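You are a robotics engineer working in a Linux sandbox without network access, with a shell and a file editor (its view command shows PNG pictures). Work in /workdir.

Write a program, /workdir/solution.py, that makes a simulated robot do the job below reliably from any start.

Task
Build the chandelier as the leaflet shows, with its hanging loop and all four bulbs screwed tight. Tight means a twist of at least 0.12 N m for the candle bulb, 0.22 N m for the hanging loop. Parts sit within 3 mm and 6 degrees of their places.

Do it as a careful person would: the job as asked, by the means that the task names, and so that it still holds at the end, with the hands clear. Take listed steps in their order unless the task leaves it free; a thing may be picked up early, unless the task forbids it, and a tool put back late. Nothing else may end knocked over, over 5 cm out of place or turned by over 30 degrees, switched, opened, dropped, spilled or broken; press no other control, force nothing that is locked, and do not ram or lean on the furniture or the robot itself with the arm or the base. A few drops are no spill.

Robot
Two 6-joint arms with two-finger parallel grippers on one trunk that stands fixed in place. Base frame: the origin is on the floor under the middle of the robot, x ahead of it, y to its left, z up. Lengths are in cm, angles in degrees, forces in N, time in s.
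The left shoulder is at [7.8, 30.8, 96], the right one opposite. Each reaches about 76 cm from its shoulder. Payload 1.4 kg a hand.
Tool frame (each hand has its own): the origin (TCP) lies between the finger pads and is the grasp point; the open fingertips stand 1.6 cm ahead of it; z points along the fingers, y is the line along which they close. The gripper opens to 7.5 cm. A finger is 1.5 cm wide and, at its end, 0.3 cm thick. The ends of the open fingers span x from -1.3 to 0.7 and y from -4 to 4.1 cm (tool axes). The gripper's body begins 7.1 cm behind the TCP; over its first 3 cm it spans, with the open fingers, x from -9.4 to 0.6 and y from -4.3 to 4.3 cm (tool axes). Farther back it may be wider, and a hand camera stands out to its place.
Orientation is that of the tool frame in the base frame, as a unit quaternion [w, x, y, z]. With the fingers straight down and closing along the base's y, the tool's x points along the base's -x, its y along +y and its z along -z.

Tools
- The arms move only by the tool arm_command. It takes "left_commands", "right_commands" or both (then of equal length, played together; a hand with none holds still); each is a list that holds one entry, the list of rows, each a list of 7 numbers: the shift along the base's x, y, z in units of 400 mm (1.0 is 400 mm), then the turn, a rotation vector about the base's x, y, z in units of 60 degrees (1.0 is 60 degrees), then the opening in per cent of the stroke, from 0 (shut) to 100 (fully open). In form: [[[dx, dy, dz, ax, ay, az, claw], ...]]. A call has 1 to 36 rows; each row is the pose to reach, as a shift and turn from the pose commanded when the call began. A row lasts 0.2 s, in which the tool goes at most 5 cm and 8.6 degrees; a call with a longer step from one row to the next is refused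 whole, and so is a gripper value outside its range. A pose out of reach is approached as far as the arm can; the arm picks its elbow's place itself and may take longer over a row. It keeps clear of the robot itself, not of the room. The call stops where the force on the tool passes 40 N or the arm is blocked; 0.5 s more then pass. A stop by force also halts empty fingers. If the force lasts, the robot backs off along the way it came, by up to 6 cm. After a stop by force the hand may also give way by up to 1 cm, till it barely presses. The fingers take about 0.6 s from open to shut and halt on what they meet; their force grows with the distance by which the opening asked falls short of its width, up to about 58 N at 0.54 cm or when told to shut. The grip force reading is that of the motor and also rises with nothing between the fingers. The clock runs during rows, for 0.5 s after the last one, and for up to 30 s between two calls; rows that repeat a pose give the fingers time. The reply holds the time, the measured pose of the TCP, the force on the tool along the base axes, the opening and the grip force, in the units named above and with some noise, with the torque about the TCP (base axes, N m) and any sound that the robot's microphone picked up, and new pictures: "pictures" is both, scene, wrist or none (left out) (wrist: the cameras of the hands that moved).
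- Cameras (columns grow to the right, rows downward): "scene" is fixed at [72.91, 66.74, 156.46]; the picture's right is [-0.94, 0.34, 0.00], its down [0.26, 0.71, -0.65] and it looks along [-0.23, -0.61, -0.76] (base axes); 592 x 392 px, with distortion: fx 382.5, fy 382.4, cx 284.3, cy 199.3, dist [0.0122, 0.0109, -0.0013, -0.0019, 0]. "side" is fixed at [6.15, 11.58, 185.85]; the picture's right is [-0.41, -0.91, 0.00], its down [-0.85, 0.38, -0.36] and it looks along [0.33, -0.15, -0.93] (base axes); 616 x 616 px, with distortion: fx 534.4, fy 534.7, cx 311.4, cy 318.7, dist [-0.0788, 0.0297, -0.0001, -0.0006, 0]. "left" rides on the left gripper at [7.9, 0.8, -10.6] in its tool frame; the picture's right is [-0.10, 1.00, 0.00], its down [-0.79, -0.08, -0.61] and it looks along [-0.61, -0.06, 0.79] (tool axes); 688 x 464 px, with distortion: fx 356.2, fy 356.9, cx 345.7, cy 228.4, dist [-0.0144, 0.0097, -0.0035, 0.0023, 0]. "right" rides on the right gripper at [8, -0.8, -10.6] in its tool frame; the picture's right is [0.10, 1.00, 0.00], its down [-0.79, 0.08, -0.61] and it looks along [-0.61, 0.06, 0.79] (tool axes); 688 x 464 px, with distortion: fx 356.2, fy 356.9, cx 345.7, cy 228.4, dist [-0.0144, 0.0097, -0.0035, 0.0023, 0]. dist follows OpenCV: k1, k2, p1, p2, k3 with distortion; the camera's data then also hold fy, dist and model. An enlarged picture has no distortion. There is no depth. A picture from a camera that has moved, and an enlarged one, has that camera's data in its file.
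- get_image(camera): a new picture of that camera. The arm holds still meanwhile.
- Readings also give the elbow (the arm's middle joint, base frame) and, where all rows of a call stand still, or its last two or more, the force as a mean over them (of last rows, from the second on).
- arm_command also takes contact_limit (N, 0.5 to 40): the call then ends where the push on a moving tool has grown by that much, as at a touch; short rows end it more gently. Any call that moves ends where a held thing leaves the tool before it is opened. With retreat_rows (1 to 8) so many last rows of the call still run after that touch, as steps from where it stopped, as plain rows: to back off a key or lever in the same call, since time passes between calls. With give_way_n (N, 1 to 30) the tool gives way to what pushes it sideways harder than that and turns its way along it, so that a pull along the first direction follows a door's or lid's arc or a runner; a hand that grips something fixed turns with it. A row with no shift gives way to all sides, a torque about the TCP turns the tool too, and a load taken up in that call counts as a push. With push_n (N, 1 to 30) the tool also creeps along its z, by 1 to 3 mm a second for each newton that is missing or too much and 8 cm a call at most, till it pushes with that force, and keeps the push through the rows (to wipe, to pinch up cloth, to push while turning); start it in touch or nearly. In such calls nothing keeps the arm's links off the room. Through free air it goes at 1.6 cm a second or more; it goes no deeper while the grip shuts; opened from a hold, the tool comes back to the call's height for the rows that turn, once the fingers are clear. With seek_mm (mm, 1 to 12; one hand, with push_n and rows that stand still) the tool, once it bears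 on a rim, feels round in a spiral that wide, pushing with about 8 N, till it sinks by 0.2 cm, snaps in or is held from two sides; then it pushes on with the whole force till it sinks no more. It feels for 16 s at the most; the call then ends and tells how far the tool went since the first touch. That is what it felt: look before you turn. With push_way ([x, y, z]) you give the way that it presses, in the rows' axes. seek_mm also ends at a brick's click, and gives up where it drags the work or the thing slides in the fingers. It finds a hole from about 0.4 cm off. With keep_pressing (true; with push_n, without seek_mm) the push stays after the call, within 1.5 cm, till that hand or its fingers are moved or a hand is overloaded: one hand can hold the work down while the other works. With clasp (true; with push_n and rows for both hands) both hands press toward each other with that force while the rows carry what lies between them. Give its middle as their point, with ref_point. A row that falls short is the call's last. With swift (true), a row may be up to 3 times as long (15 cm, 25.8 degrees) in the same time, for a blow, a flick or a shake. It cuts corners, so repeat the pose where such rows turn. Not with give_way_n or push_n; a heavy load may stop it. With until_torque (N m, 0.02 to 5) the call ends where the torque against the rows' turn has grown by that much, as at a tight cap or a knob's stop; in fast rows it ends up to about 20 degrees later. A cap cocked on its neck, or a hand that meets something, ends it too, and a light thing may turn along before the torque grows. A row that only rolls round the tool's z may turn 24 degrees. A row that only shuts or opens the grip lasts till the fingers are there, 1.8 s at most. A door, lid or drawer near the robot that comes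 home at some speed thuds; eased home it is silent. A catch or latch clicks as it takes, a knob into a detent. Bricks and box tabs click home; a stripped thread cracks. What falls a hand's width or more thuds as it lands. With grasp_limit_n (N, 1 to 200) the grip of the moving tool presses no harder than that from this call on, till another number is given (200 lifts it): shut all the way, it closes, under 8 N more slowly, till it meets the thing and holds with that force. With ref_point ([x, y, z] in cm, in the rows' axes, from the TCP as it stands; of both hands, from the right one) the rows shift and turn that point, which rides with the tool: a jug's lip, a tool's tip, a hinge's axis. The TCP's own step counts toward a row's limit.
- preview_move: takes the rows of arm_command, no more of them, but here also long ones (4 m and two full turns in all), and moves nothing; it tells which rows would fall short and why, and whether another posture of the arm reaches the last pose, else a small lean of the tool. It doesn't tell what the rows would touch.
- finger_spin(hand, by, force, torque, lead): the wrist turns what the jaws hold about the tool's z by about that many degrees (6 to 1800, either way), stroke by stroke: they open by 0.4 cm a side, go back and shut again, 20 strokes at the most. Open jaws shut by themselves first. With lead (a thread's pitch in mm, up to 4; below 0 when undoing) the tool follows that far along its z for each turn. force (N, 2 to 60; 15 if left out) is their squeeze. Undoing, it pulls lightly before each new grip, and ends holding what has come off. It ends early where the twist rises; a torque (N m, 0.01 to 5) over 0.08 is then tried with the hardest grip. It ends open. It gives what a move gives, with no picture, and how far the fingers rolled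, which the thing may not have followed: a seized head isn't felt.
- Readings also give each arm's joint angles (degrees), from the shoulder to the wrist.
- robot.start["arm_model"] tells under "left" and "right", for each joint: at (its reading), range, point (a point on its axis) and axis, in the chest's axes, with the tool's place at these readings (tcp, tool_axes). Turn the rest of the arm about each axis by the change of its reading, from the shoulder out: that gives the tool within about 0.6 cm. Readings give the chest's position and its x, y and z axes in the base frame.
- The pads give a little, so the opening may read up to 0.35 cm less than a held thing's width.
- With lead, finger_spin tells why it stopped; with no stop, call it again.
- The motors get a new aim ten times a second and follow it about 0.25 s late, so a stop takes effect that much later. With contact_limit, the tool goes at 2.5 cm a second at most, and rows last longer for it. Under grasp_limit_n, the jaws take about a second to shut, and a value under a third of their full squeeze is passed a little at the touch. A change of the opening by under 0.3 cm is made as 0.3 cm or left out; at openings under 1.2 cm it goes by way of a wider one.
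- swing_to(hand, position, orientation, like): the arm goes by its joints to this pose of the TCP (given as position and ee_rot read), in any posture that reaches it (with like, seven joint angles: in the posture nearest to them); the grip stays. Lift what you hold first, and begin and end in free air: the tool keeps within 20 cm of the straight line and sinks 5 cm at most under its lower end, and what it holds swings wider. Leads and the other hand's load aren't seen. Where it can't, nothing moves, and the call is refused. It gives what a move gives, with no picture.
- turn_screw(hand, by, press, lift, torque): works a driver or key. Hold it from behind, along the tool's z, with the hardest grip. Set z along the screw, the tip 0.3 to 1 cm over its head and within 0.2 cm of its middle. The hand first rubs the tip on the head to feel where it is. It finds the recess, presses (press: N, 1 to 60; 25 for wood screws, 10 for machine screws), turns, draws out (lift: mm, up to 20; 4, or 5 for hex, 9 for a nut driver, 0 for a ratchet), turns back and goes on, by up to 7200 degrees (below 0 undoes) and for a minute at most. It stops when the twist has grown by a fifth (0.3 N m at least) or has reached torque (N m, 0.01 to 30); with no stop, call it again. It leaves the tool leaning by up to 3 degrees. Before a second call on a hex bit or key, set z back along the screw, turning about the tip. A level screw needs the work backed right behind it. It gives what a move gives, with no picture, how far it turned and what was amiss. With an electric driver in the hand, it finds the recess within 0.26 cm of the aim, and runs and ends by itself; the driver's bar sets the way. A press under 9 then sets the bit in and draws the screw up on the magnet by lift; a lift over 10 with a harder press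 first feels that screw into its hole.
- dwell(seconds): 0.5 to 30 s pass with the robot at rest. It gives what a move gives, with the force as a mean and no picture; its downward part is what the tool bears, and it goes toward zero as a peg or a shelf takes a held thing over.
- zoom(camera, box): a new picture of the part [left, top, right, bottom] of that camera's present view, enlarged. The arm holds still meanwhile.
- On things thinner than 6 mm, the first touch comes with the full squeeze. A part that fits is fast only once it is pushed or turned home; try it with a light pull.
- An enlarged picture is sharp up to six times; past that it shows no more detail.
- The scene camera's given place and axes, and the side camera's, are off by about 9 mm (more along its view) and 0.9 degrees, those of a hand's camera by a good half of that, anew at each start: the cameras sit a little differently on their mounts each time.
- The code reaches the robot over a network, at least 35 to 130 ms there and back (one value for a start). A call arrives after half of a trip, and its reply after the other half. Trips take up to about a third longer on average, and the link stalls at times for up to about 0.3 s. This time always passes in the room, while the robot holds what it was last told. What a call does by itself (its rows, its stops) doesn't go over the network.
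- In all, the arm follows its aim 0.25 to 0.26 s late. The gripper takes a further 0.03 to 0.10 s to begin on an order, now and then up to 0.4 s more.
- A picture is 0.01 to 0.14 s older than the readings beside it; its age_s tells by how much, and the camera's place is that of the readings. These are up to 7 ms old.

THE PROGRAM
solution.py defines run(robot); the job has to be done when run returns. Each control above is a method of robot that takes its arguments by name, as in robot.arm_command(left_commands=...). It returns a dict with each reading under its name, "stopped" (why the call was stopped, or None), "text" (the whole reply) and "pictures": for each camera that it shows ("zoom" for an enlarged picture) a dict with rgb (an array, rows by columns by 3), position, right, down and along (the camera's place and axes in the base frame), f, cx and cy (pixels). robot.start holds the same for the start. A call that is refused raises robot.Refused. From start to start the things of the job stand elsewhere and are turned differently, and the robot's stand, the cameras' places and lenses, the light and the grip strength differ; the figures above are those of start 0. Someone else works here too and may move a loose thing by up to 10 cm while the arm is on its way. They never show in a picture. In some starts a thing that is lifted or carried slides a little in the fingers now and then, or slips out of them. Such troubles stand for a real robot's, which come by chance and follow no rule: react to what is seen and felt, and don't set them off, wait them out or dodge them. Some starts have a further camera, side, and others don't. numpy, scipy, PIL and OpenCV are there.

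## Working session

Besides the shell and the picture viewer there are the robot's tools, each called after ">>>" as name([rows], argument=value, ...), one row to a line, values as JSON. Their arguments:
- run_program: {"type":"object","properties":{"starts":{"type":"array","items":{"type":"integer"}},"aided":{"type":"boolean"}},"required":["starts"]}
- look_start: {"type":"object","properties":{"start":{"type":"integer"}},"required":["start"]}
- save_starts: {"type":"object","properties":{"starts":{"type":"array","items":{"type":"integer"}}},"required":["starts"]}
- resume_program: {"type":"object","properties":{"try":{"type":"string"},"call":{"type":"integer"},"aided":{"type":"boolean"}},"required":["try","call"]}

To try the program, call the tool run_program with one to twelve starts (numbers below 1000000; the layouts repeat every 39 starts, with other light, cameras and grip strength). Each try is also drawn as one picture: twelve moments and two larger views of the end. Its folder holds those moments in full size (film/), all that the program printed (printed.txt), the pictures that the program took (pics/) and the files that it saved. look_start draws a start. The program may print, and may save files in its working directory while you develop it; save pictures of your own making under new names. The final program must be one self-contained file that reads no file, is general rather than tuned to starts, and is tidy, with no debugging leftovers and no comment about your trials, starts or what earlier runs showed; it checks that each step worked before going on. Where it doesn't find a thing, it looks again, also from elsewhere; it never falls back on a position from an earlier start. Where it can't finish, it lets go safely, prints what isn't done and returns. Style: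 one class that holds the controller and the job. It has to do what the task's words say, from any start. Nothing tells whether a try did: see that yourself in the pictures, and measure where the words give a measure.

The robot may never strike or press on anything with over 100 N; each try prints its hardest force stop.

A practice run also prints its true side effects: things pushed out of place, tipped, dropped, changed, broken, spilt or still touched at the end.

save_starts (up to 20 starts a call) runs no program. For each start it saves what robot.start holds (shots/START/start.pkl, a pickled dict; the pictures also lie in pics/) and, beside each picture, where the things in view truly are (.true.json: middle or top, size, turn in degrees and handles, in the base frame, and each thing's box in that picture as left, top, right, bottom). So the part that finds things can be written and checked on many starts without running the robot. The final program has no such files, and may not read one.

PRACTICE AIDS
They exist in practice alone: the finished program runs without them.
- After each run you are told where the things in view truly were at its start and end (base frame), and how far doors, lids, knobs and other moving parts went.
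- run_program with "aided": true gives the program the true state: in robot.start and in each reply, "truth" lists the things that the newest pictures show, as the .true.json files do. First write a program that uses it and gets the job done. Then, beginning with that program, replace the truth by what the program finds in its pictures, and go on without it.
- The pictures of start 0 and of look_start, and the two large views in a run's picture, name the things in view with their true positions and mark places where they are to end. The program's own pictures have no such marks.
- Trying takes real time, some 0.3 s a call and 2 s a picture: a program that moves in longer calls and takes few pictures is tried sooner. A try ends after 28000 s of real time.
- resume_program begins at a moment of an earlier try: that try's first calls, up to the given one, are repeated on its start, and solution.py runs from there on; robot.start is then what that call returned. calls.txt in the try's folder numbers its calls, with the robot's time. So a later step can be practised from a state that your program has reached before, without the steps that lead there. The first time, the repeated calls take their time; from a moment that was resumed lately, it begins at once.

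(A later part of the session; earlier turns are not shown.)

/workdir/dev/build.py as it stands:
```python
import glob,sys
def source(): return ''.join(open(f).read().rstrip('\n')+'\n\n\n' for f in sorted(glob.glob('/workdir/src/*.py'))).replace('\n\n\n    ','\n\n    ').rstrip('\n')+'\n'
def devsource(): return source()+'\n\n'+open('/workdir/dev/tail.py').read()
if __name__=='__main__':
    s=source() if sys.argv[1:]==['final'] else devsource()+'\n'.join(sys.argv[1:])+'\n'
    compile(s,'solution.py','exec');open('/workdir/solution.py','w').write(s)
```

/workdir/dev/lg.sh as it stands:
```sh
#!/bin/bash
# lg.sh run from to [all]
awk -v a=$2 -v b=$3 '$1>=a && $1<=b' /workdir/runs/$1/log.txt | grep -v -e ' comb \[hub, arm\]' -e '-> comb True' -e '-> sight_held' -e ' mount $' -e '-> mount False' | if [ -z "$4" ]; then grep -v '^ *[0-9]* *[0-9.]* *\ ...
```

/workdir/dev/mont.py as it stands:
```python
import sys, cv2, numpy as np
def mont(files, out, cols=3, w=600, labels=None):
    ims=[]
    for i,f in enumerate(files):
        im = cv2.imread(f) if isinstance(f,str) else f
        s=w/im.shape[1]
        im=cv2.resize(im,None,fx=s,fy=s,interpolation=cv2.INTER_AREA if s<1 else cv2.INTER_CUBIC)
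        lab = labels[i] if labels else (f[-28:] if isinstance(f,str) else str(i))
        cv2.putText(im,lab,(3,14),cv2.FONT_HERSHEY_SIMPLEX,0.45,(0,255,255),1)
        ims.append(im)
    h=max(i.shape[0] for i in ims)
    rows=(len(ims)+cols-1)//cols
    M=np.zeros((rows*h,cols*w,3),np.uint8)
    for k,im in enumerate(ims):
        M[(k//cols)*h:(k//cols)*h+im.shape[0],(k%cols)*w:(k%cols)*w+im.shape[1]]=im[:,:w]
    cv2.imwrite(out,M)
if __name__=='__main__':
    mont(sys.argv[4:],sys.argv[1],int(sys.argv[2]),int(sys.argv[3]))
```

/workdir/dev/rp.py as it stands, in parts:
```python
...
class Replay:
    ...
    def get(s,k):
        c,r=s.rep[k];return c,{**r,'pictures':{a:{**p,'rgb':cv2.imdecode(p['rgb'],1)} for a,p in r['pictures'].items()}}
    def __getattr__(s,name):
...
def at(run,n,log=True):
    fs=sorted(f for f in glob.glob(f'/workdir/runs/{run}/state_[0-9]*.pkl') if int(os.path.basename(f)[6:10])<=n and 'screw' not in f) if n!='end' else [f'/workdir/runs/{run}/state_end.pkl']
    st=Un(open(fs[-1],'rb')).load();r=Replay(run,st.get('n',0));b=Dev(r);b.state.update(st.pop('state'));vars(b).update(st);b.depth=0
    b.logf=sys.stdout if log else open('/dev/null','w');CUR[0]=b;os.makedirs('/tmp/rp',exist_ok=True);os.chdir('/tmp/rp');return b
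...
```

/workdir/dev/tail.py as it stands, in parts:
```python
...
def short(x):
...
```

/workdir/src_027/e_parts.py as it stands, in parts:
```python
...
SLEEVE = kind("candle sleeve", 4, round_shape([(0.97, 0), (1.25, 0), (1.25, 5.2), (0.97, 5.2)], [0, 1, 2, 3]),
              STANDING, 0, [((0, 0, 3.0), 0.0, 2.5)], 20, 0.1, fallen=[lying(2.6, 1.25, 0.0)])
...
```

```bash
cd /workdir; ls runs/027_start4 | grep v07 | head -12 | tr '\n' ' '; ls runs/027_start44 | grep -e v08[67] -e v09 | tr '\n' ' '; python dev/mont.py /tmp/m.png 1 1300 runs/027_start4/v0737_aim_at.jpg runs/027_start44/v0873_aim_at.jpg runs/027_start48/v0754_aim_at.jpg
```

```text
v0725_height_of.jpg v0727_sight_loose.jpg v0734_aim_at.jpg v0737_aim_at.jpg v0743_aim_at.jpg v0746_aim_at.jpg v0756_aim_at.jpg v0759_aim_at.jpg v0767_aim_at.jpg v0770_aim_at.jpg v0777_height_of.jpg v0780_height_of.jpg v0861_sight_loose.jpg v0863_sight_loose.jpg v0870_aim_at.jpg v0873_aim_at.jpg v0879_aim_at.jpg v0900_sight_loose.jpg v0907_aim_at.jpg v0915_sight_loose.jpg v0919_sight_loose.jpg v0926_aim_at.jpg v0934_sight_loose.jpg v0938_sight_loose.jpg v0946_aim_at.jpg v0949_aim_at.jpg v0957_aim_at.jpg v0960_aim_at.jpg 
```

View /tmp/m.png

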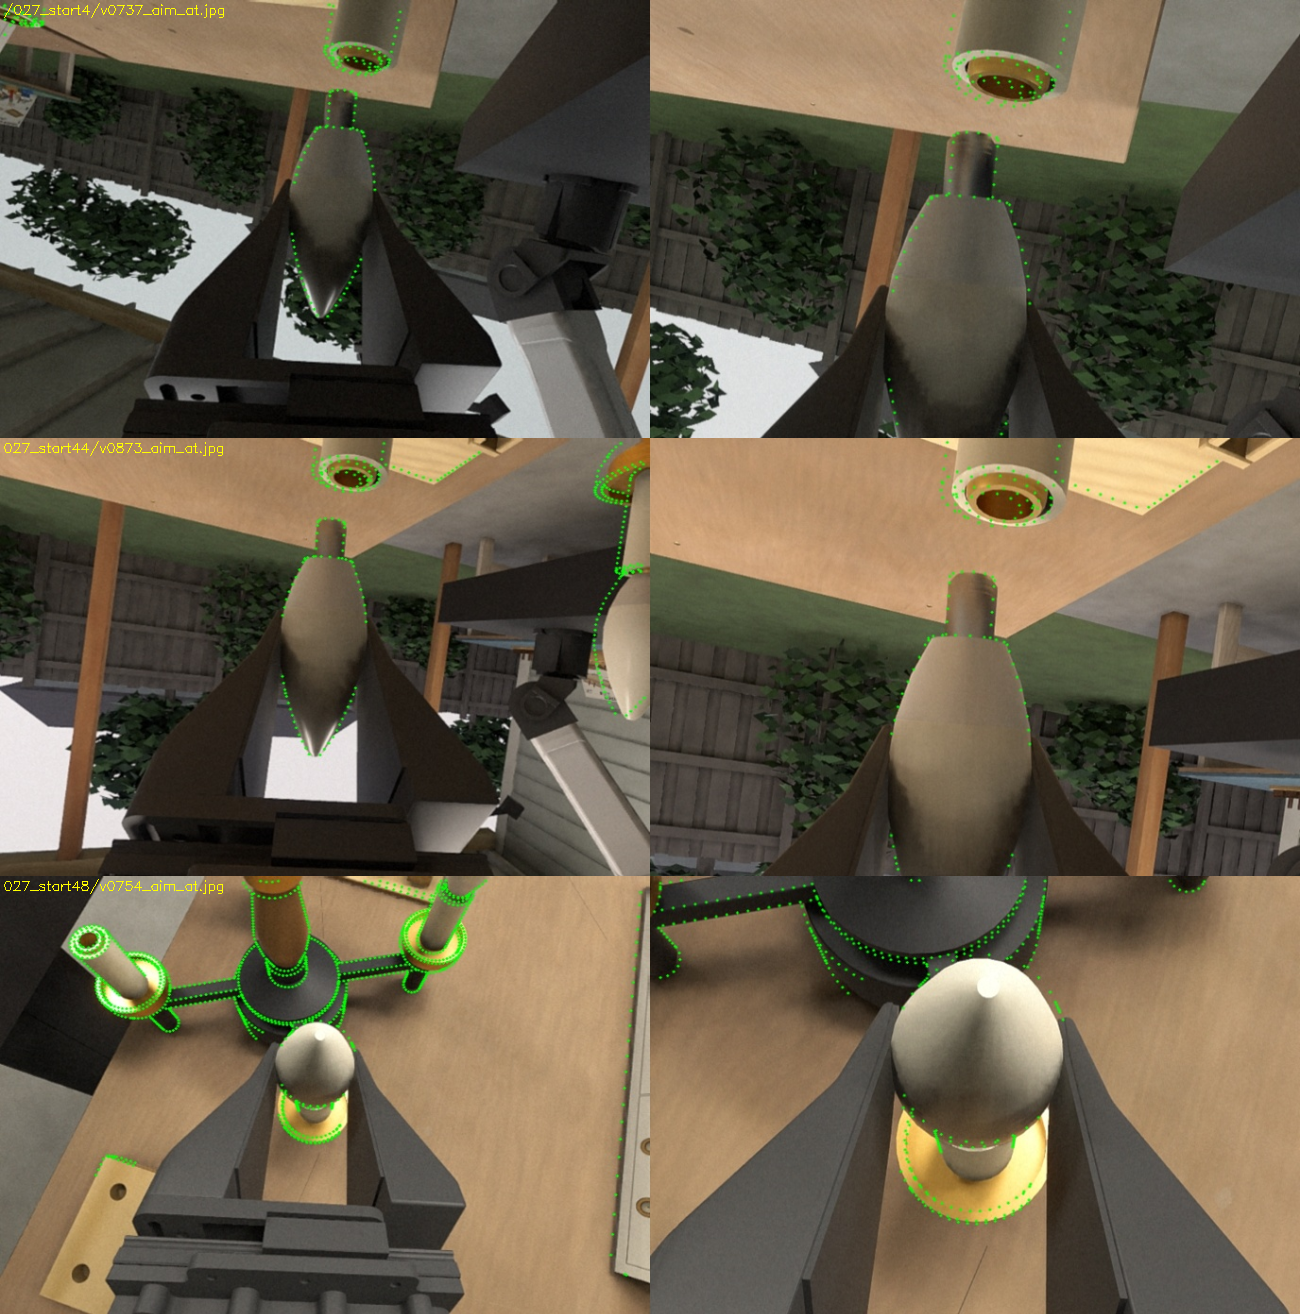

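```bash
cd /workdir/dev; W=200 ./lg.sh 027_start14 505 520 | head -40; echo; W=200 ./lg.sh 027_start40 270 290 all | head -60; ls ../runs/027_start14 | grep v05
```

```text
 505 967.1 finish
 505 967.1 inspect
 506 967.1 fit sight_base .63 share .64 [.04 .04 .03 .05 -.06 .09]
 506 967.1 fit height_of .73 share .79 [-.02 .03 -.02 -.13 -.38 -.01]
 506 967.1 -> height_of -.02 
 506 967.1 -> inspect -.02 
 506 967.1 mount
 506 967.1 -> choose {cost=3.91 item=sleeve@[35.21 -7.82 76.6] seat=seat:sleeve-90 hand=left grasp=<[. . 3.] tilt 8 yaw 135> opening=4.90 drop=1.80 yaw=0.00} 
 506 967.1 take
 508 971.8 comb [candle sleeve] [35.21 -7.82 76.6] True
 512 979.0 -> sight_loose False sleeve@[35.21 -7.82 76.6] .01 cpu 1.4
 512 979.0 -> take SETBACK the candle sleeve is not where it was cpu 1.5
 512 979.0 -> mount SETBACK the candle sleeve is not where it was cpu 1.7
 512 979.0 PRINT Setback: the candle sleeve is not where it was.
 512 979.0 mount
 512 979.0 -> choose {cost=inf item=sleeve@[16.35 -55.87 75.25] seat=seat:sleeve-90} 
 512 979.0 -> choose_spot {cost=inf} 
 512 979.0 -> mount SETBACK no hand can move the candle sleeve 
 512 979.0 PRINT Setback: no hand can move the candle sleeve.
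 512 979.0 mount
 512 979.0 -> choose {cost=inf item=sleeve@[16.35 -55.87 75.25] seat=seat:sleeve-90} 
 512 979.0 -> choose_spot {cost=inf} 
 512 979.0 -> mount SETBACK no hand can move the candle sleeve 
 512 979.0 PRINT Setback: no hand can move the candle sleeve.
 512 979.0 mount
 512 979.0 -> choose {cost=inf item=sleeve@[16.35 -55.87 75.25] seat=seat:sleeve-90} 
 512 979.0 -> choose_spot {cost=inf} 
 512 979.0 -> mount SETBACK no hand can move the candle sleeve 
 512 979.0 PRINT Setback: no hand can move the candle sleeve.
 512 979.0 Traceback (most recent call last):
 512 979.0 PRINT calls 512 cpu 120 MB 362 seated 15

 270 564.1 fit sight_held .72 share 1.11 [. .01 -. -.06 .04 .04]
 270 564.1 fit sight_base .65 share .45 [-.02 -.01 -.07 -.02 -.02 .01]
 270 564.1 -> aim_at <[32.6 -5.9 81.68] tilt 0 yaw 46> cpu .7
 271 566.6 . r 4 [33.02 -6.41 95.94] miss [-.02 -.03 .11 -.07 -.16 .04] [-1. 1. 1.] op 3.63 tip [.16 -.22 .6]
 272 568.7 . r 7 [32.96 -6.43 95.32] miss [-.05 -.07 .18 .15 .23 -.06] F[-. -. -1.2] [3. 2. 5.] op 3.63 tip [.1 -.24 -.02]
 272 568.7 tip [.1 -.24 -.02]
 273 572.5 . r 16 [32.56 -5.92 94.36] miss [.09 -.15 -.32 -.31 .21 -.15] F[-. . -1.2] [-2. -2. -1.] op 3.63 tip [-.06 -.02 -1.]
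 273 572.5 tip [-.06 -.02 -1.]
 273 572.5 -> feel_in <[32.54 -5.92 81.68] tilt 0 yaw 46> cpu 1.7
 273 572.5 lower
 274 575.6 . r 12 [32.66 -5.88 86.94] miss [.11 .05 .04 .42 -.24 -.02] F[-. -. -.5] [-1. 1. 1.] op 3.63 tip [.06 .06 -8.42]
 274 575.6 tip [.12 .08 .03]
 274 575.6 tip [.12 .08 .03]
 274 575.6 tip [.12 .08 .03]
 274 575.6 -> lower True 
 275 576.5 . r 1 [32.64 -5.89 86.85] miss [-.02 -.01 -.09 .06 .15 .04] F[-. -. -.5] [. -. 1.] op 3.63 tip [.03 .05 -8.51]
 276 577.3 -> grip 5.23 
 277 579.6 . r 8 [32.61 -5.85 94.26] miss [-. .06 -.05 .2 .1 .05] [-1. -1. -1.] op 5.23
 277 579.6 finish
 277 579.6 inspect
 278 579.6 fit sight_base .58 share .37 [.11 . -.07 -.08 -.16 .02]
 278 579.6 fit height_of .73 share .88 [-.03 .03 .04 .17 -.15 .]
 278 579.6 -> height_of .04 cpu .7
 278 579.6 -> inspect .04 cpu .9
 279 582.2 . r 5 [32.6 -5.9 97.43] miss [-.01 -.04 .07 . . .] [-2. -1. -5.] op 5.23
 279 582.2 -> mount True cpu 3.1
 279 582.2 mount
 279 582.2 -> choose {cost=8.08 item=collar@[72.04 -37.79 74.8] seat=seat:collar0 hand=right grasp=<[-.61 .35 1.81] tilt 45 yaw 150> opening=4.70 drop=0.40 yaw=75.00} 
 279 582.2 take
 280 587.6 . r 22 [71.4 -37.32 79.96] miss [-.02 .13 -.35 .06 -.13 -.05] [-17. 1. 1.] op 4.73
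 281 587.6 -> sight_loose True collar@[72.8 -37.86 74.79] .66 
 282 589.4 . r 4 [71.63 -37.43 76.13] miss [-.53 .08 -1.22 .14 1.44 .32] [-13. 1. .] op 4.73
 283 590.8 . r 4 [72.49 -37.63 76.11] miss [.28 -.12 .34 -.06 -.78 -.17] [-13. 1. 1.] op 4.73
 284 592.1 . r 3 [72.1 -37.52 75.82] miss [-.06 .17 .01 .07 .29 .42] [3. -. -2.] op 4.73
 285 594.3 -> grip .00 
 286 595.6 -> grip 4.71 
 286 595.6 -> take SETBACK the fingers have missed the brass collar 
 286 595.6 -> mount SETBACK the fingers have missed the brass collar cpu .6
 286 595.6 PRINT Setback: the fingers have missed the brass collar.
 287 597.0 . r 4 [72.68 -37.58 81.04] miss [.29 .16 1.12 -.12 -1.14 .19] [-6. 1. -.] op 4.71
 287 597.0 mount
 287 597.0 -> choose {cost=10.03 item=collar@[72.8 -37.86 74.79] seat=seat:collar0 hand=right grasp=<[-.61 .35 1.81] tilt 45 yaw 150> opening=4.70 drop=0.40 yaw=75.00} 
 287 597.0 take
 288 598.0 . r 1 [72.17 -37.57 80.18] miss [-.02 -.07 -.11 -.06 -.2 -.15] [-13. . 1.] op 4.71
 289 598.0 -> sight_loose True collar@[73.52 -38.44 74.77] .67 
 289 598.0 -> take SETBACK the right arm cannot reach its aim 
 289 598.0 -> mount SETBACK the right arm cannot reach its aim 
 289 598.0 PRINT Setback: the right arm cannot reach its aim.
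 289 598.0 mount
 289 598.0 -> choose {cost=inf item=collar@[73.52 -38.44 74.77] seat=seat:collar0} 
 289 598.0 -> choose_spot {cost=inf} 
 289 598.0 -> mount SETBACK no hand can move the brass collar 
 289 598.0 PRINT Setback: no hand can move the brass collar.
 289 598.0 mount
 289 598.0 -> choose {cost=inf item=collar@[73.52 -38.44 74.77] seat=seat:collar0} 
 289 598.0 -> choose_spot {cost=inf} 
 289 598.0 -> mount SETBACK no hand can move the brass collar 
 289 598.0 PRINT Setback: no hand can move the brass collar.
 289 598.0 Traceback (most recent call last):
 289 598.0 PRINT calls 289 cpu 81 MB 364 seated 6
v0506_height_of.jpg
v0512_sight_loose.jpg
```

```bash
cd /workdir/dev; W=200 ./lg.sh 027_start48 821 860 all | cut -c1-175 | head -90
```

```text
 821 1521.8 . r 22 [42.1 -5.17 92.9] miss [.11 -.06 .01 -.45 -.07 .2] [-6. . -1.] op 3.2 tip [.12 -.17 1.85]
 821 1521.8 feel_in
 823 1521.8 fit sight_held .83 share 1.44 [-. .02 .07 -.01 -.82 -.02]
 823 1521.8 fit sight_base .50 share .49 [.05 -.01 .01 .02 -.02 -.24]
 823 1521.8 -> aim_at <[41.94 -4.86 84.86] tilt 0 yaw -60> 
 824 1523.8 . r 4 [41.84 -5.04 92.19] miss [.04 -.1 .08 -.18 .06 -.2] [5. -. .] op 3.2 tip [.17 -.33 1.08]
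 826 1523.8 fit sight_held .87 share 1.43 [-. -.02 .01 .14 .03 .26]
 826 1523.8 fit sight_base .50 share .34 [. -.05 .01 . .02 .16]
 826 1523.8 -> aim_at <[41.96 -4.9 84.86] tilt 0 yaw -60> cpu .5
 827 1525.9 . r 4 [41.78 -5.02 91.64] miss [-.03 -.07 .03 -.21 .2 -.08] [-. -. 1.] op 3.2 tip [.09 -.29 .53]
 828 1527.7 . r 6 [41.82 -4.88 90.91] miss [-.02 .12 -.01 .12 -.1 .21] F[-. -. -1.2] [. 1. 2.] op 3.2 tip [.13 -.08 -.21]
 828 1527.7 tip [.13 -.08 -.21]
 829 1531.5 . r 16 [41.89 -4.9 90.6] miss [-.23 .52 .19 1.07 .55 .41] F[-. . -1.2] [-5. 1. 1.] op 3.23 tip [-.19 .45 -.51]
 829 1531.5 tip [-.19 .45 -.51]
 830 1532.8 . r 4 [41.91 -4.83 93.01] miss [.02 .06 .11 .35 -.13 .2] [-1. 1. -3.] op 3.23 tip [-.17 .55 1.9]
 830 1532.8 feel_in
 832 1532.8 fit sight_held .78 share 1.38 [-.49 .03 -.19 -.29 -3.94 -.63]
 832 1532.8 fit sight_base .25 share 1.00 [.12 -.13 -. .03 .26 -1.27]
 832 1532.8 -> aim_at <[41.93 -5.14 84.82] tilt 0 yaw -61> 
 833 1534.8 . r 4 [41.86 -5.16 92.19] miss [.09 -.09 -.09 -.11 .26 -.19] [4. -1. .] op 3.23 tip [.2 -.31 .9]
 835 1534.8 fit sight_held .84 share 1.42 [-.09 .05 -.35 -.21 -2.13 -.47]
 835 1534.8 fit sight_base .44 share .36 [-.06 .04 -. -.01 -.02 -1.14]
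 835 1534.8 -> aim_at <[41.73 -4.96 84.85] tilt 0 yaw -61> 
 836 1536.9 . r 5 [41.52 -4.81 91.48] miss [-.02 -.04 -.15 -.28 -.22 -.] [. -. 2.] op 3.23 tip [.14 -.27 .35]
 837 1538.5 . r 5 [41.48 -4.82 91.07] miss [-.06 -.05 .14 -.3 -.08 .08] F[-. -. -1.2] [1. . 3.] op 3.23 tip [.09 -.28 -.06]
 837 1538.5 tip [.09 -.28 -.06]
 838 1541.3 ! stopped in row 12 (right hand): the force on the tool passed its limit at 40 N (the readings are from after the stop); the commanded pose is now the measured one
 838 1541.3 . r 16 [41.33 -4.41 90.74] miss [-.45 .66 .25 -1.93 -1.58 .6] F[-. . -1.2] [-. -. .] op 3.23 tip [-.15 .32 -.41]
 838 1541.3 -> feel_in SETBACK the right arm was stopped: stopped in row 12 (right hand): the force on cpu 1.0
 838 1541.3 -> insert SETBACK the right arm was stopped: stopped in row 12 (right hand): the force on cpu 2.5
 838 1541.3 -> mount SETBACK the right arm was stopped: stopped in row 12 (right hand): the force on cpu 2.8
 838 1541.3 PRINT Setback: the right arm was stopped: stopped in row 12 (right hand): the force on the tool passed its limit at 40 N (the readings are from after the stop); th
 839 1542.1 -> grip 3.23 
 840 1543.5 . r 4 [41.3 -4.49 92.79] miss [-.03 -.08 -.11 -.01 .07 -.14] [. -1. -2.] op 3.23 tip [-.31 .4 1.63]
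 840 1543.5 set_down
 841 1548.8 . r 22 [38.71 -51.11 80.02] miss [.07 .06 -.08 .19 .21 -.23] [3. -. -3.] op 3.2 tip [1.65 -47.62 -5.44]
 842 1548.8 fit sight_held .61 share .69 [-.24 .03 -.54 -.11 -3.43 -.28]
 843 1550.6 . r 5 [38.48 -51.33 76.19] miss [-.03 -.18 -.05 -.43 -.1 -.22] [-3. 1. 2.] op 3.23 tip [1.44 -47.67 -9.58]
 844 1552.2 . r 5 [38.36 -51.05 75.57] miss [-.16 .09 .09 .29 .41 -.] F[-. -. -.8] [-4. 2. 6.] op 3.2 tip [1.22 -47.57 -10.26]
 845 1553.1 -> grip 4.49 
 846 1554.9 . r 6 [38.45 -50.67 79.86] miss [-.04 .06 -.25 .24 . .07] [. . -2.] op 4.52
 847 1554.9 -> sight_loose True bulb@[38.38 -51.2 75.86] .83 
 847 1554.9 mount
 847 1554.9 -> choose {cost=3.34 item=bulb@[45.51 -39.08 75.64] seat=seat:bulb90 hand=right grasp=<[-.64 -. 5.04] tilt 45 yaw 0> opening=5.74 drop=0.86 yaw=270.00} 
 847 1554.9 take
 848 1557.7 . r 9 [44.88 -39.04 80.86] miss [-.11 -.05 .11 -.18 .13 -.15] [1. -1. 2.] op 5.71
 849 1557.7 -> sight_loose True bulb@[45.44 -39.02 75.69] .71 
 850 1559.7 . r 5 [44.85 -38.83 77.76] miss [-.12 -.05 -.04 .19 .09 -.03] [. 1. 3.] op 5.71
 851 1561.3 . r 5 [44.75 -38.92 76.19] miss [-.18 .01 -.11 -.02 .33 .12] [-. . 3.] op 5.71
 852 1563.3 -> grip 3.20 
 853 1565.0 . r 6 [44.92 -39.08 80.78] miss [.09 -.05 .03 -.16 -.19 -.19] [. -1. -4.] op 3.2 tip [8.4 -34.82 -5.67]
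 853 1565.0 insert
 854 1570.6 . r 21 [25.03 -.55 93.23] miss [.06 -.08 -.08 -.17 -.2 .13] [-3. -2. .] op 3.2 tip [-17.01 4.87 1.8]
 854 1570.6 feel_in
 856 1570.6 fit sight_held .86 share 1.34 [-.05 .02 .01 -.04 -1.14 -.07]
 856 1570.6 fit sight_base .07 share .48 [.07 -.03 -.01 -. -. -.]
 856 1570.6 -> aim_at SETBACK the seat of the candle bulb is not where it was 
 856 1570.6 -> feel_in SETBACK the seat of the candle bulb is not where it was cpu .6
 856 1570.6 -> insert SETBACK the seat of the candle bulb is not where it was cpu 1.2
 856 1570.6 -> mount SETBACK the seat of the candle bulb is not where it was cpu 1.8
 856 1570.6 PRINT Setback: the seat of the candle bulb is not where it was.
 856 1570.6 Traceback (most recent call last):
 856 1570.6 PRINT calls 856 cpu 137 MB 363 seated 18
```

```bash
cd /workdir; ls runs/027_start14/pics | tail -8 | tr '\n' ' '; cd dev; python - <<'EOF'
from rp import *
b=at('027_start14',506,log=False)
R=b.robot
ims=[]
for n in range(507,513):
    c,r=R.get(n)
    if r['pictures']:
        im=list(r['pictures'].values())[0]['rgb'][:,:,::-1].copy();cv2.putText(im,str(n),(5,25),0,0.9,(0,0,255),2);ims.append(im)
print(len(ims),[short(t) for t in b.things if t.kind is SLEEVE], b.table)
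ims.append(cv2.imread('/workdir/runs/027_start14/v0512_sight_loose.jpg'))
while len(ims)%2: ims.append(ims[-1]*0)
cv2.imwrite('/tmp/m.png',np.vstack([np.hstack(ims[i:i+2]) for i in range(0,len(ims),2)]))
EOF
grep -a -n "sleeve" ../runs/027_start14/log.txt | grep -a -e choose -e sight_loose | cut -c1-200 | head -20
```

```text
553_left.json 553_left.png 555_left.json 555_left.png 558_left.json 558_left.png 560_left.json 560_left.png 3 ['sleeve@[33.05 23.12 83.34]', 'sleeve@[35.21 -7.82 76.6 ]', 'sleeve@[20.91 10.05 83.5 ]', 'sleeve@[33.79 -1.92 83.32]'] namespace(near=np.float64(15.5), right=np.float64(-55.5), left=np.float64(74.5), top=74.0)
816: 441  860.9  -> choose {cost=2.29 item=sleeve@[ 24.07 -23.17  76.6 ] seat=seat:sleeve180 hand=right grasp=<[0. 0. 3.] tilt 8 yaw 105> opening=4.90 drop=1.80 yaw=195.00} cpu 0.7
820: 444  869.0   -> sight_loose True sleeve@[ 24.22 -23.15  76.71] 0.83 
861: 463  897.2  -> choose {cost=3.51 item=sleeve@[40.81 26.02 76.6 ] seat=seat:sleeve90 hand=left grasp=<[0. 0. 3.] tilt 8 yaw 150> opening=4.90 drop=1.80 yaw=150.00} 
865: 466  906.5   -> sight_loose True sleeve@[40.85 26.03 76.6 ] 0.79 
906: 485  934.8  -> choose {cost=4.61 item=sleeve@[35.23 -7.88 76.6 ] seat=seat:sleeve0 hand=left grasp=<[0. 0. 3.] tilt 8 yaw 135> opening=4.90 drop=1.80 yaw=-60.00} 
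909: 487  938.7   -> sight_loose True sleeve@[35.27 -7.86 76.59] 0.85 
950: 506  967.1  -> choose {cost=3.91 item=sleeve@[35.21 -7.82 76.6 ] seat=seat:sleeve-90 hand=left grasp=<[0. 0. 3.] tilt 8 yaw 135> opening=4.90 drop=1.80 yaw=0.00} 
957: 512  979.0   -> sight_loose False sleeve@[35.21 -7.82 76.6 ] 0.01 cpu 1.4
962: 512  979.0  -> choose {cost=inf item=sleeve@[ 16.35 -55.87  75.25] seat=seat:sleeve-90} 
967: 512  979.0  -> choose {cost=inf item=sleeve@[ 16.35 -55.87  75.25] seat=seat:sleeve-90} 
972: 512  979.0  -> choose {cost=inf item=sleeve@[ 16.35 -55.87  75.25] seat=seat:sleeve-90} 
```

View /tmp/m.png

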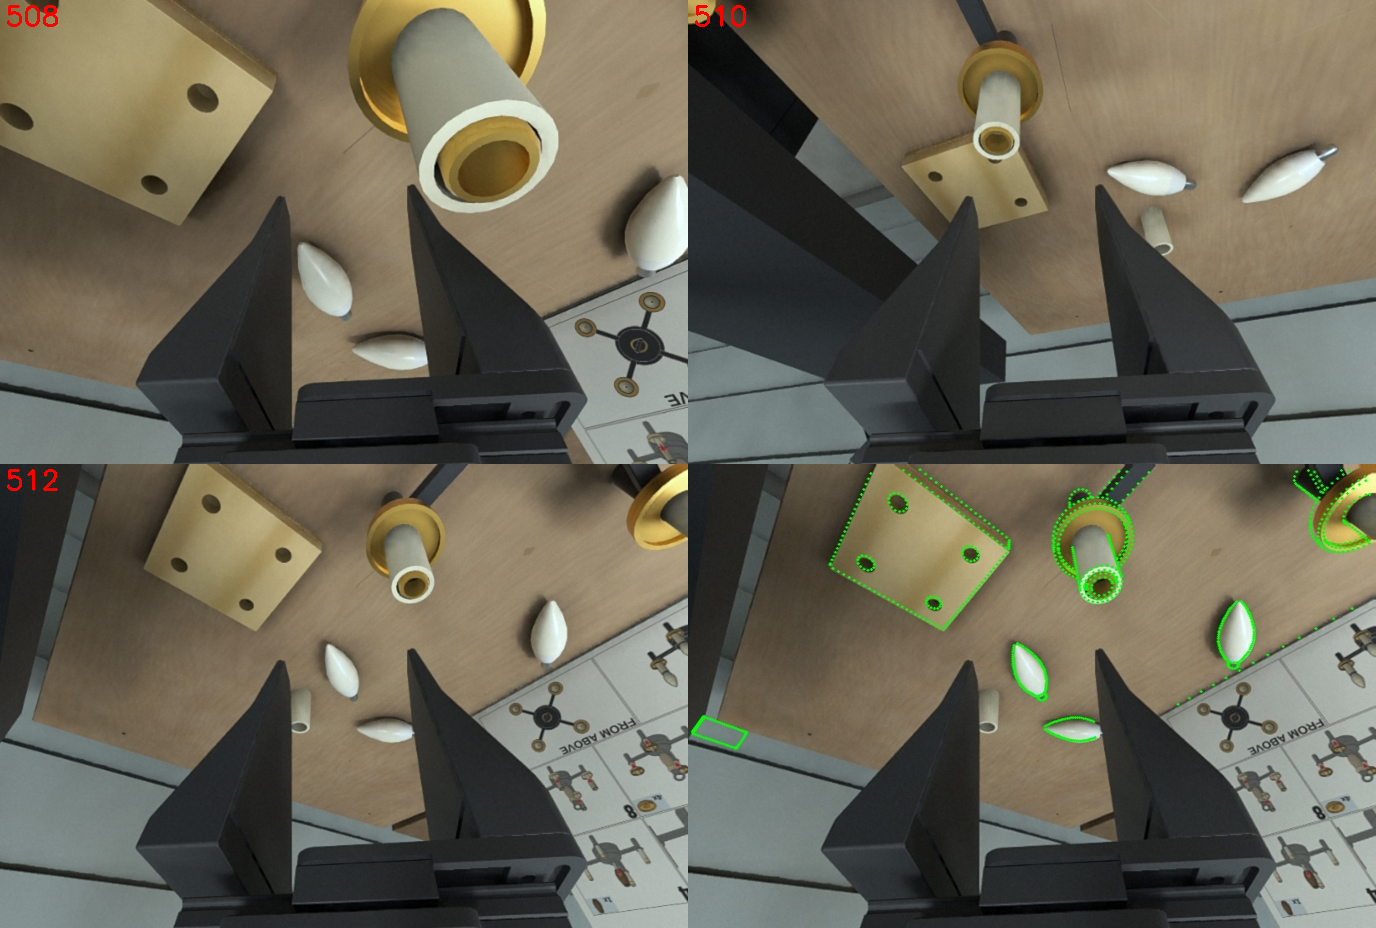

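```bash
cd /workdir/dev; python - <<'EOF'
from rp import *
R=Replay('027_start48',0)
for n in list(range(806,822))+[828,829,837,838,839]:
    c,r=R.rep[n]
    if c=='arm_command': print(n,r['t'],np.array(r['right_joint angles']),np.array(r['right_position']),np.array(r['right_force']),np.array(r['right_torque']),(r['stopped'] or '')[:90])
EOF
W=170 ./lg.sh 027_start48 789 821 | head -40; cat ../src/f_map.py
```

```text
806 1498.3 [-41.6  36.1   0.  151.1 -69.7  65.4 -12.4] [ 39.05 -51.19  77.86] [-1.1  0.8  3.9] [ 0.15  0.65 -0.14] 
807 1499.6 [-41.4  31.8   0.  151.7 -66.2  64.8 -12.8] [ 39.13 -51.    79.28] [ 1.   1.1 -5.3] [-0.04 -0.06 -0.11] 
808 1501.6 [-37.2  22.2   0.  137.  -22.6  71.2 -18.6] [ 39.86 -50.68  79.65] [ 0.8 -0.9 -5.3] [-0.01 -0.13 -0.04] 
810 1503.1 [-39.7  32.4   0.  146.3 -52.7  66.7 -16.5] [ 39.48 -50.78  76.91] [-0.8  0.   2.3] [-0.02  0.06 -0.01] 
811 1504.8 [-39.9  34.8   0.  146.7 -56.1  67.1 -16. ] [ 39.3  -50.83  76.17] [-0.6  0.3  4.3] [0.05 0.05 0.01] 
812 1505.6 [-39.9  35.    0.  146.7 -56.1  67.  -16. ] [ 39.21 -50.79  76.05] [0.6 0.3 2.9] [-0.04 -0.04  0.02] 
813 1507.4 [-39.5  22.4   0.  147.2 -44.3  67.3 -16. ] [ 39.39 -50.57  80.52] [-1.1 -0.5 -6. ] [-0.05 -0.08  0.06] 
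815 1509.3 [-36.6  20.    0.  138.5 -22.8  74.6 -15.4] [ 39.4  -50.73  80.3 ] [ 0.9 -1.1 -4.3] [-0.02 -0.06  0.05] 
817 1511.1 [-36.4  26.8   0.  139.3 -30.2  75.  -15. ] [ 39.37 -50.66  77.2 ] [ 0.9 -1.6  1.4] [0.   0.06 0.05] 
818 1512.7 [-36.9  30.3   0.  139.4 -33.4  74.4 -15.4] [ 39.15 -50.72  75.7 ] [-0.9  1.8  4.1] [ 0.07  0.08 -0.03] 
819 1514.8 [-37.   30.5   0.  139.6 -34.4  74.2 -15.4] [ 39.24 -50.83  75.69] [0.5 0.  2.5] [-0.04  0.05 -0.03] 
820 1516.6 [-36.6  20.3   0.  138.6 -23.4  74.2 -15.4] [ 39.49 -50.63  80.16] [-0.2 -1.6 -3.4] [-0.06 -0.07  0.04] 
821 1521.8 [14.2 39.2  0.  81.7 62.3 43.2 86.8] [42.7  -5.11 93.49] [-5.8  0.2 -0.9] [-0.04 -0.07  0.  ] 
828 1527.7 [15.7 37.   0.  87.3 54.4 48.1 88.8] [42.32 -4.81 91.4 ] [0.3 0.7 2.3] [0.03 0.01 0.02] 
829 1531.5 [14.  41.3  0.  85.4 56.6 40.4 86.3] [42.52 -4.87 91.19] [-5.2  1.4  0.8] [ 0.12  0.07 -0.03] 
837 1538.5 [14.7 38.7  0.  87.5 55.  42.4 87.2] [42.07 -4.78 91.63] [0.6 0.  3. ] [-0.11 -0.02  0.06] 
838 1541.3 [14.1 41.3  0.  86.9 55.3 37.7 85.9] [42.12 -4.57 91.35] [-0.1 -0.1  0.5] [-0.01 -0.02  0.03] stopped in row 12 (right hand): the force on the tool passed its limit at 40 N (the readin
839 1542.1 [14.1 41.3  0.  86.9 55.3 37.7 85.9] [42.12 -4.57 91.35] [-0.6  0.2 -1.1] [ 0.03 -0.01  0.  ] 
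 789 1473.5 feel_in
 791 1473.5 fit sight_held .84 share 1.85 [-.05 .02 .03 -.15 -.45 -.13]
 791 1473.5 -> aim_at <[41.92 -4.83 84.85] tilt 0 yaw -60> 
 794 1475.6 fit sight_held .84 share 1.85 [. .01 .01 -.06 .06 -.05]
 794 1475.6 -> aim_at <[41.9 -4.84 84.85] tilt 0 yaw -60> 
 796 1479.5 tip [-.06 .48 .11]
 798 1482.6 tip [.12 .13 .09]
 799 1486.5 tip [.18 .16 .]
 800 1487.9 -> insert SETBACK the candle bulb does not go onto its seat cpu 5.3
 800 1487.9 -> mount SETBACK the candle bulb does not go onto its seat cpu 5.8
 800 1487.9 PRINT Setback: the candle bulb does not go onto its seat.
 801 1488.7 -> grip 3.17 
 801 1488.7 set_down
 803 1493.8 fit sight_held .57 share .88 [-.01 -.01 -.07 -.05 -.52 -.04]
 805 1497.5 ! stopped in row 7 (right hand): the force on the tool passed its limit at 50 N (the readings are from after the stop); the commanded pose is now the measured
 805 1497.5 -> set_down SETBACK the right arm was stopped: stopped in row 7 (right hand): the force on t 
 805 1497.5 PRINT Setback: the right arm was stopped: stopped in row 7 (right hand): the force on the tool passed its limit at 50 N (the readings are from after the stop)
 806 1498.3 -> grip 3.17 
 807 1499.6 set_down
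 809 1501.6 fit sight_held .51 share .91 [-.55 .01 -.31 -.05 -7.17 -.05]
 812 1505.6 -> grip 4.59 
 814 1507.4 -> sight_loose True bulb@[38.73 -51.28 75.82] .74 
 814 1507.4 mount
 814 1507.4 -> choose {cost=3.48 item=bulb@[38.73 -51.28 75.82] seat=seat:bulb180 hand=right grasp=<[-.28 -. 4.68] tilt 45 yaw 0> opening=5.74 drop=0.86 yaw=165.00} 
 814 1507.4 take
 816 1509.3 -> sight_loose True bulb@[38.79 -51.22 75.83] .75 
 819 1514.8 -> grip 3.20 
 820 1516.6 insert
 821 1521.8 feel_in
# ---------------------------------------------------------------- finding things

SLACK = np.array([0.05, 0.05, 0.05, 0.08, 0.08, 0.08])
TILE = 16.0


def camera_pose(hand, joints, errors, play):
    return true_tool(hand, joints, errors, play) @ nudge(MOUNT[hand], errors[15:])


def camera_slopes(view, errors):
    """The camera's pose for a view by the arm's errors, and how it changes with each of them."""
    frame = camera_pose(view.hand, view.joints, errors, view.play)
    changed = [camera_pose(view.hand, view.joints, errors + 1e-3 * step, view.play) for step in np.eye(len(errors))]
    turns = np.array(changed)[:, :3, :3] @ frame[:3, :3].T
    shifts = np.array(changed)[:, :3, 3] - frame[:3, 3]
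    return frame, np.c_[shifts, np.degrees(turns[:, (2, 0, 1), (1, 2, 0)])].T / 1e-3


def block_view(view, things):
    """Tell a view what may hide things from it."""
    view.blockers = [Record(shape=hand_shape(view.opening), frame=view.frame @ inverse(view.mount))] + list(things)


def register(view, things, covariance):
    """Move a view's camera, as far as its covariance allows, till the known things lie on their edges."""
    block_view(view, things)
    drawings = [(item, outline(view, item.shape, item.frame, item)) for item in things]
    if sum(len(drawn.pixels) for _, drawn in drawings) < 30:
        return
    points = np.vstack([carry(item.frame, drawn.points) for item, drawn in drawings])
    drawn = Record(pixels=project(view, points)[0], across=np.vstack([drawn.across for _, drawn in drawings]))
    start, prior = view.frame, np.linalg.inv(covariance)

    def pull_toward(offset, weight):
        lever = -leverage(view, points, drawn.across, view.frame[:3, 3])
        weighted = lever.T * weight
        step = np.linalg.solve(prior + weighted @ lever, weighted @ offset - prior @ gap(view.frame, start))
        view.frame = nudge(view.frame, step)
        drawn.pixels = project(view, points)[0]

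    lever = leverage(view, points, drawn.across, start[:3, 3])
    reach = np.clip(4 * np.sqrt(((lever @ covariance) * lever).sum(1).mean()), 14, 90)
    shrink, centre, choices = 3 if reach > 30 else 2, drawn.pixels.mean(0), []
    for angle in np.arange(-int(reach / 18), int(reach / 18) + 1) * 1.6:
        spin = turn(Z * angle)[:2, :2]
        turned = Record(pixels=(drawn.pixels - centre) @ spin.T + centre, across=drawn.across @ spin.T)
        shift, score = slide(view, turned, reach, shrink)
        choices.append((score, turned.pixels + shift))
    target = max(choices, key=lambda choice: choice[0])[1]
    for _ in range(2):
        pull_toward(((target - drawn.pixels) * drawn.across).sum(1), 5 / len(points))
    for pixels in (9, 7, 6, 5, 4, 4, 3, 3, 2, 2):
        offset, weight = snap(view, drawn, pixels)
        pull_toward(offset, weight / pixels ** 2)


def trace(view, things, play=0):
    """Note in a view where it shows the edges of the things, and how well; each may be off by play pixels."""
    block_view(view, things)
    view.traces = []
    for item in things:
        drawn = outline(view, item.shape, item.frame, item)
        if drawn.share > 0.15 and len(drawn.pixels) >= 12 and drawn.scale > 4.5:
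            if play:
                drawn.pixels += slide(view, drawn, play, 1)[0]
            offset, weight = snap(view, drawn, 2.5)
            view.traces.append(Record(item=item, points=drawn.points, across=drawn.across, weight=weight,
                                      lines=(drawn.pixels * drawn.across).sum(1) + offset,
                                      support=support(view, drawn), share=drawn.share * min(1, drawn.scale / 9)))


def rate(views, things):
    """Rate each thing by the support that it has over the views."""
    for item in things:
        traces = [(t.support, t.share) for view in views for t in view.traces if t.item is item]
        supports, shares = np.reshape(traces, (-1, 2)).T
        item.sightings = shares.sum()
        item.rating = supports @ shares / (shares.sum() + 0.05)


def adjust(views, things, errors, rounds=3):
    """Bring the arms' errors, the views' cameras and the things' places into agreement with the traced edges.

    Returns the covariance of each arm's errors."""
    count = len(ERROR_MEAN)
    arms = {hand: np.arange(count) + count * k for k, hand in enumerate(SIDE)}
    places = {id(item): 2 * count + 6 * len(views) + 3 * k + np.arange(3) for k, item in enumerate(things)}
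    size = 2 * count + 6 * len(views) + 3 * len(things)
    for later in range(rounds):
        stiffness, pull = np.eye(size) * 1e-2, np.zeros(size)

        def add(index, lever, weight, miss):
            stiffness[np.ix_(index, index)] += (lever.T * weight) @ lever
            pull[index] += (lever.T * weight) @ miss

        for hand, index in arms.items():
            add(index, np.eye(count), ERROR_SPREAD ** -2, ERROR_MEAN - errors[hand])
        for k, view in enumerate(views):
            camera = 2 * count + 6 * k + np.arange(6)
            expected, slopes = camera_slopes(view, errors[view.hand])
            miss = gap(view.frame, expected)
            doubt = 1 + np.mean((miss / SLACK) ** 2) / 4 * (later > 0)
            add(np.r_[arms[view.hand], camera], np.c_[slopes, -np.eye(6)], SLACK ** -2 / doubt, miss)
            for t in view.traces:
                if id(t.item) in places and t.support > 0.15:
                    points = carry(t.item.frame, t.points)
                    miss = t.lines - (project(view, points)[0] * t.across).sum(1)
                    own = leverage(view, points, t.across, t.item.frame[:3, 3])[:, (0, 1, 5)]
                    own[:, 2] *= not is_round(t.item.kind, t.item.frame)
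                    weight = t.weight * min(1, 40 / len(points)) / (1 + (miss / 1.5) ** 2)
                    lever = np.c_[-leverage(view, points, t.across, view.frame[:3, 3]), own]
                    add(np.r_[camera, places[id(t.item)]], lever, weight, miss)
        step = np.linalg.solve(stiffness, pull)
        for hand, index in arms.items():
            errors[hand] = errors[hand] + step[index]
        for k, view in enumerate(views):
            view.frame = nudge(view.frame, step[2 * count + 6 * k:][:6])
        for item in things:
            x, y, yaw = step[places[id(item)]]
            item.frame = nudge(item.frame, np.array([x, y, 0, 0, 0, yaw]))
    held = np.linalg.inv(stiffness[:size - 3 * len(things), :size - 3 * len(things)])
    return {hand: held[np.ix_(index, index)] for hand, index in arms.items()}


def open_field(view):
    """A view's edges at about five pixels a cm, without those on or next to its blockers."""
    shrink = 2 if view.frame[2, 3] > TABLE + 26 else 3
    field = edge_field(view, shrink)
    v, u = np.mgrid[0:view.size[1]:6, 0:view.size[0]:6] + 2.5
    rays = np.c_[(np.c_[u.ravel(), v.ravel()] - view.centre) / view.f, np.ones(u.size)]
    free = in_sight(view, carry(view.frame, rays * 150), border=-6).reshape(u.shape).astype(np.float32)
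    free = cv2.resize(cv2.erode(free, np.ones((3, 3))), None, fx=6 / shrink, fy=6 / shrink)
    return field * free[:field.shape[0], :field.shape[1], None], shrink


def wood_share(view, points):
    """The share of the points in a view's picture that lie on the table's colour."""
    pixels = project(view, points[in_sight(view, points)])[0]
    return sample(wood(view), pixels[None] / 4).mean() if len(pixels) > 3 else 0.0


def looks_right(view, item):
    """Whether a thing has the table around it and the lightness of its kind, or is too hidden to tell."""
    drawn = outline(view, item.shape, item.frame, item)
    if drawn.share < 0.4:
        return True
    around = ring(item.shape.radius + 2, 0, 24)[:, :3] + np.r_[middle_of(item)[:2], TABLE]
    light = tones(view)[..., 0]
    table = np.median(light[2::4, 2::4][wood(view)[:light.shape[0] // 4, :light.shape[1] // 4] > 0.5])
    inside = np.median(sample(light, (drawn.pixels - 0.3 * drawn.scale * drawn.across)[None]))
    return wood_share(view, around) > 0.25 and item.kind.tone[0] < inside / table < item.kind.tone[1]


def guesses(views, things, wanted, centres, least):
    """Likely poses for the wanted (kind, rest) pairs in the tiles around the centres, where no known thing is."""
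    fields = [open_field(view) for view in views]
    busy = [cv2.GaussianBlur(field[..., 0], (0, 0), 6) for field, _ in fields]
    grid = np.c_[np.mgrid[-TILE / 2:TILE / 2:0.5, -TILE / 2:TILE / 2:0.5].reshape(2, -1).T, np.zeros(int(2 * TILE) ** 2)]
    found = []
    for centre in centres:
        centre = np.r_[centre[:2], TABLE]
        useful, worth = [], np.zeros(len(grid), bool)
        for view, (field, shrink), edges in zip(views, fields, busy):
            ray = centre - view.frame[:3, 3]
            pixels = project(view, centre + grid + 1.5 * Z)[0][None]
            lively = sample(edges, pixels / shrink, cv2.BORDER_CONSTANT)[0] > 0.06
            on_wood = sample(wood(view), pixels / 4, cv2.BORDER_CONSTANT).mean()
            if length(ray) < 66 and -ray[2] > 0.5 * length(ray) and lively.any() and on_wood > 0.1:
                useful.append((on_wood / length(ray), view, field, shrink))
                worth |= lively
        useful = sorted(useful, key=lambda entry: -entry[0])[:4]
        worth &= (clearances((centre + grid + Z)[:, None], np.zeros(1), things) > 0.9).all(1)
        for sort, rest in wanted if worth.any() else ():
            span = sort.yaws or (0, sort.period if is_upright(rest) else 360)
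            yaws = [0] if is_round(sort, rest) else np.arange(*span, min(15, 45 / sort.shape.radius))
            frames = [pose(centre, turn(Z * yaw)) @ rest for yaw in yaws]
            scores = []
            for frame in frames:
                value, sight = sum(np.array(evidence(*entry[1:], sort.shape, frame, grid[worth])) for entry in useful)
                scores.append(value / (sight + 0.3) * (sight > 0.45))
            scores, shifts = np.array(scores), grid[worth]
            for _ in range(3):
                turned, shifted = np.unravel_index(scores.argmax(), scores.shape)
                if scores[turned, shifted] > least:
                    found.append(thing(sort, pose(shifts[shifted]) @ frames[turned]))
                    found[-1].rating = scores[turned, shifted]
                    scores[:, np.linalg.norm(shifts - shifts[shifted], axis=1) < 2.5] = 0
    return found


def views_of(views, item, count=4):
    """The nearest views that show a thing."""
    good = [view for view in views if in_sight(view, carry(item.frame, item.shape.skin[::3]), item).mean() > 0.3]
    return sorted(good, key=lambda view: length(view.frame[:3, 3] - middle_of(item)))[:count]


def polish(views, item, spread=ON_TABLE, play=0.0):
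    """Fit a thing closely. It is also tried turned and, if it lies on its side, shifted and end for end."""
    frames = [item.frame]
    if item.kind is HUB and rating_of(views, item.shape, item.frame, item)[1] > 0.5:
        frames += [spun(item.frame, middle_of(item), angle) for angle in (-36, -24, -12, 12, 24, 36)]
    if item.kind is FULL_RACK:
        frames += [item.frame @ pose(Y * shift) for shift in (-RACK_PITCH, RACK_PITCH)]
    if not is_upright(item.frame) and item.kind.yaws is None:
        along = unit(item.frame[:3, 2] * (1, 1, 0))
        frames += [pose(along * shift) @ spun(item.frame, middle_of(item), angle)
                   for angle, shift in ((-12, 0), (12, 0), (0, -0.8), (0, 0.8), (180, -0.4), (180, 0.4))]
    item.frame, item.rating, item.sightings = best_fit(views, item.shape, frames, spread, COARSE + FINE[3:6], item, play=play)


def discover(views, things, wanted, centres, least):
    """Things of the wanted (kind, rest) pairs that the views show besides the known ones, the best first."""
    for view in views:
        block_view(view, things)
    rough = sorted(guesses(views, things, wanted, centres, 0.45 * least), key=lambda item: -item.rating)
    if any(sort is BULB for sort, _ in wanted):
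        rough += [thing(BULB, raised(block.frame @ hole, BLOCK_TOP - PIN), block)
                  for block in things if block.kind is BLOCK for hole in BLOCK_HOLES]
    if any(sort is ARM for sort, _ in wanted):
        rough += [thing(ARM, rack.frame @ place, rack) for rack in things if rack.kind is RACK for place in RACK_PLACES]
    found = []
    for item in rough:
        good = views_of(views, item)
        if good and (item.holder or sum(other.kind is item.kind for other, _ in found) < item.kind.count + 2):
            item.frame, item.rating, item.sightings = best_fit(good, item.shape, [item.frame], ON_TABLE, COARSE)
            if item.rating * min(1, item.sightings / 0.8) > 0.75 * least:
                polish(good, item)
            if item.rating * min(1, item.sightings / 0.8) > least and looks_right(good[0], item):
                found.append((item, good))
    kept = []
    for item, good in sorted(found, key=lambda entry: -entry[0].rating * entry[0].shape.radius ** 0.2):
        for view in good:
            block_view(view, list(things) + kept)
        apart = all(overlap(item, other) < 0.35 for other in list(things) + kept)
        if apart and rating_of(good, item.shape, item.frame)[1] > 0.65 * item.sightings:
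            kept.append(item)
    return kept


def wood_votes(views, points):
    """For a grid of points: 1 where the views show wood, -1 where they show something else, 0 where unseen."""
    votes = np.zeros(points.shape[:2])
    for view in views:
        seen = in_sight(view, points.reshape(-1, 3)).reshape(votes.shape)
        votes += seen * (2 * sample(wood(view), project(view, points)[0] / 4 - 0.375) - 1)
    return np.clip(votes, -1, 1)


def table_bounds(views):
    """The near edge and the two ends of the table."""
    xs, ys = np.arange(8.0, 56.0), np.arange(-90.0, 90.0)
    votes = wood_votes(views, np.dstack([*np.meshgrid(xs, ys, indexing="ij"), np.full((len(xs), len(ys)), TABLE)])) - 0.05
    along = np.cumsum(votes[xs > 30].sum(0))
    right, left = along[ys < 0].argmin(), (ys < 0).sum() + along[ys >= 0].argmax()
    near = np.cumsum(votes[:, right:left].sum(1)).argmin()
    return Record(near=xs[near] + 0.5, right=ys[right] + 0.5, left=ys[left] + 0.5, top=TABLE)


def find_leaflet(views, things):
    """The leaflet, if it shows. Its edges give its plane, and the wood beside it gives its two ends."""
    centres = [(x, y) for x in (58, 58 + TILE) for y in np.arange(-1.5, 2) * TILE]
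    found = discover(views, things, [(LEAFLET, LEAFLET.rests[0])], centres, 0.2)[:1]
    for leaflet in found:
        for view in views:
            block_view(view, things)
        shifts = np.arange(-45, 45.1, 0.5)
        votes = wood_votes(views, carry(leaflet.frame, [[(0, y, z) for y in shifts] for z in (1, 2, 3)])).sum(0)
        leaflet.frame = leaflet.frame @ pose(Y * shifts[np.convolve(votes, np.ones(4 * 21 + 1), "same").argmin()])
        polish(views_of(views, leaflet), leaflet, play=0.8)
    return found
```

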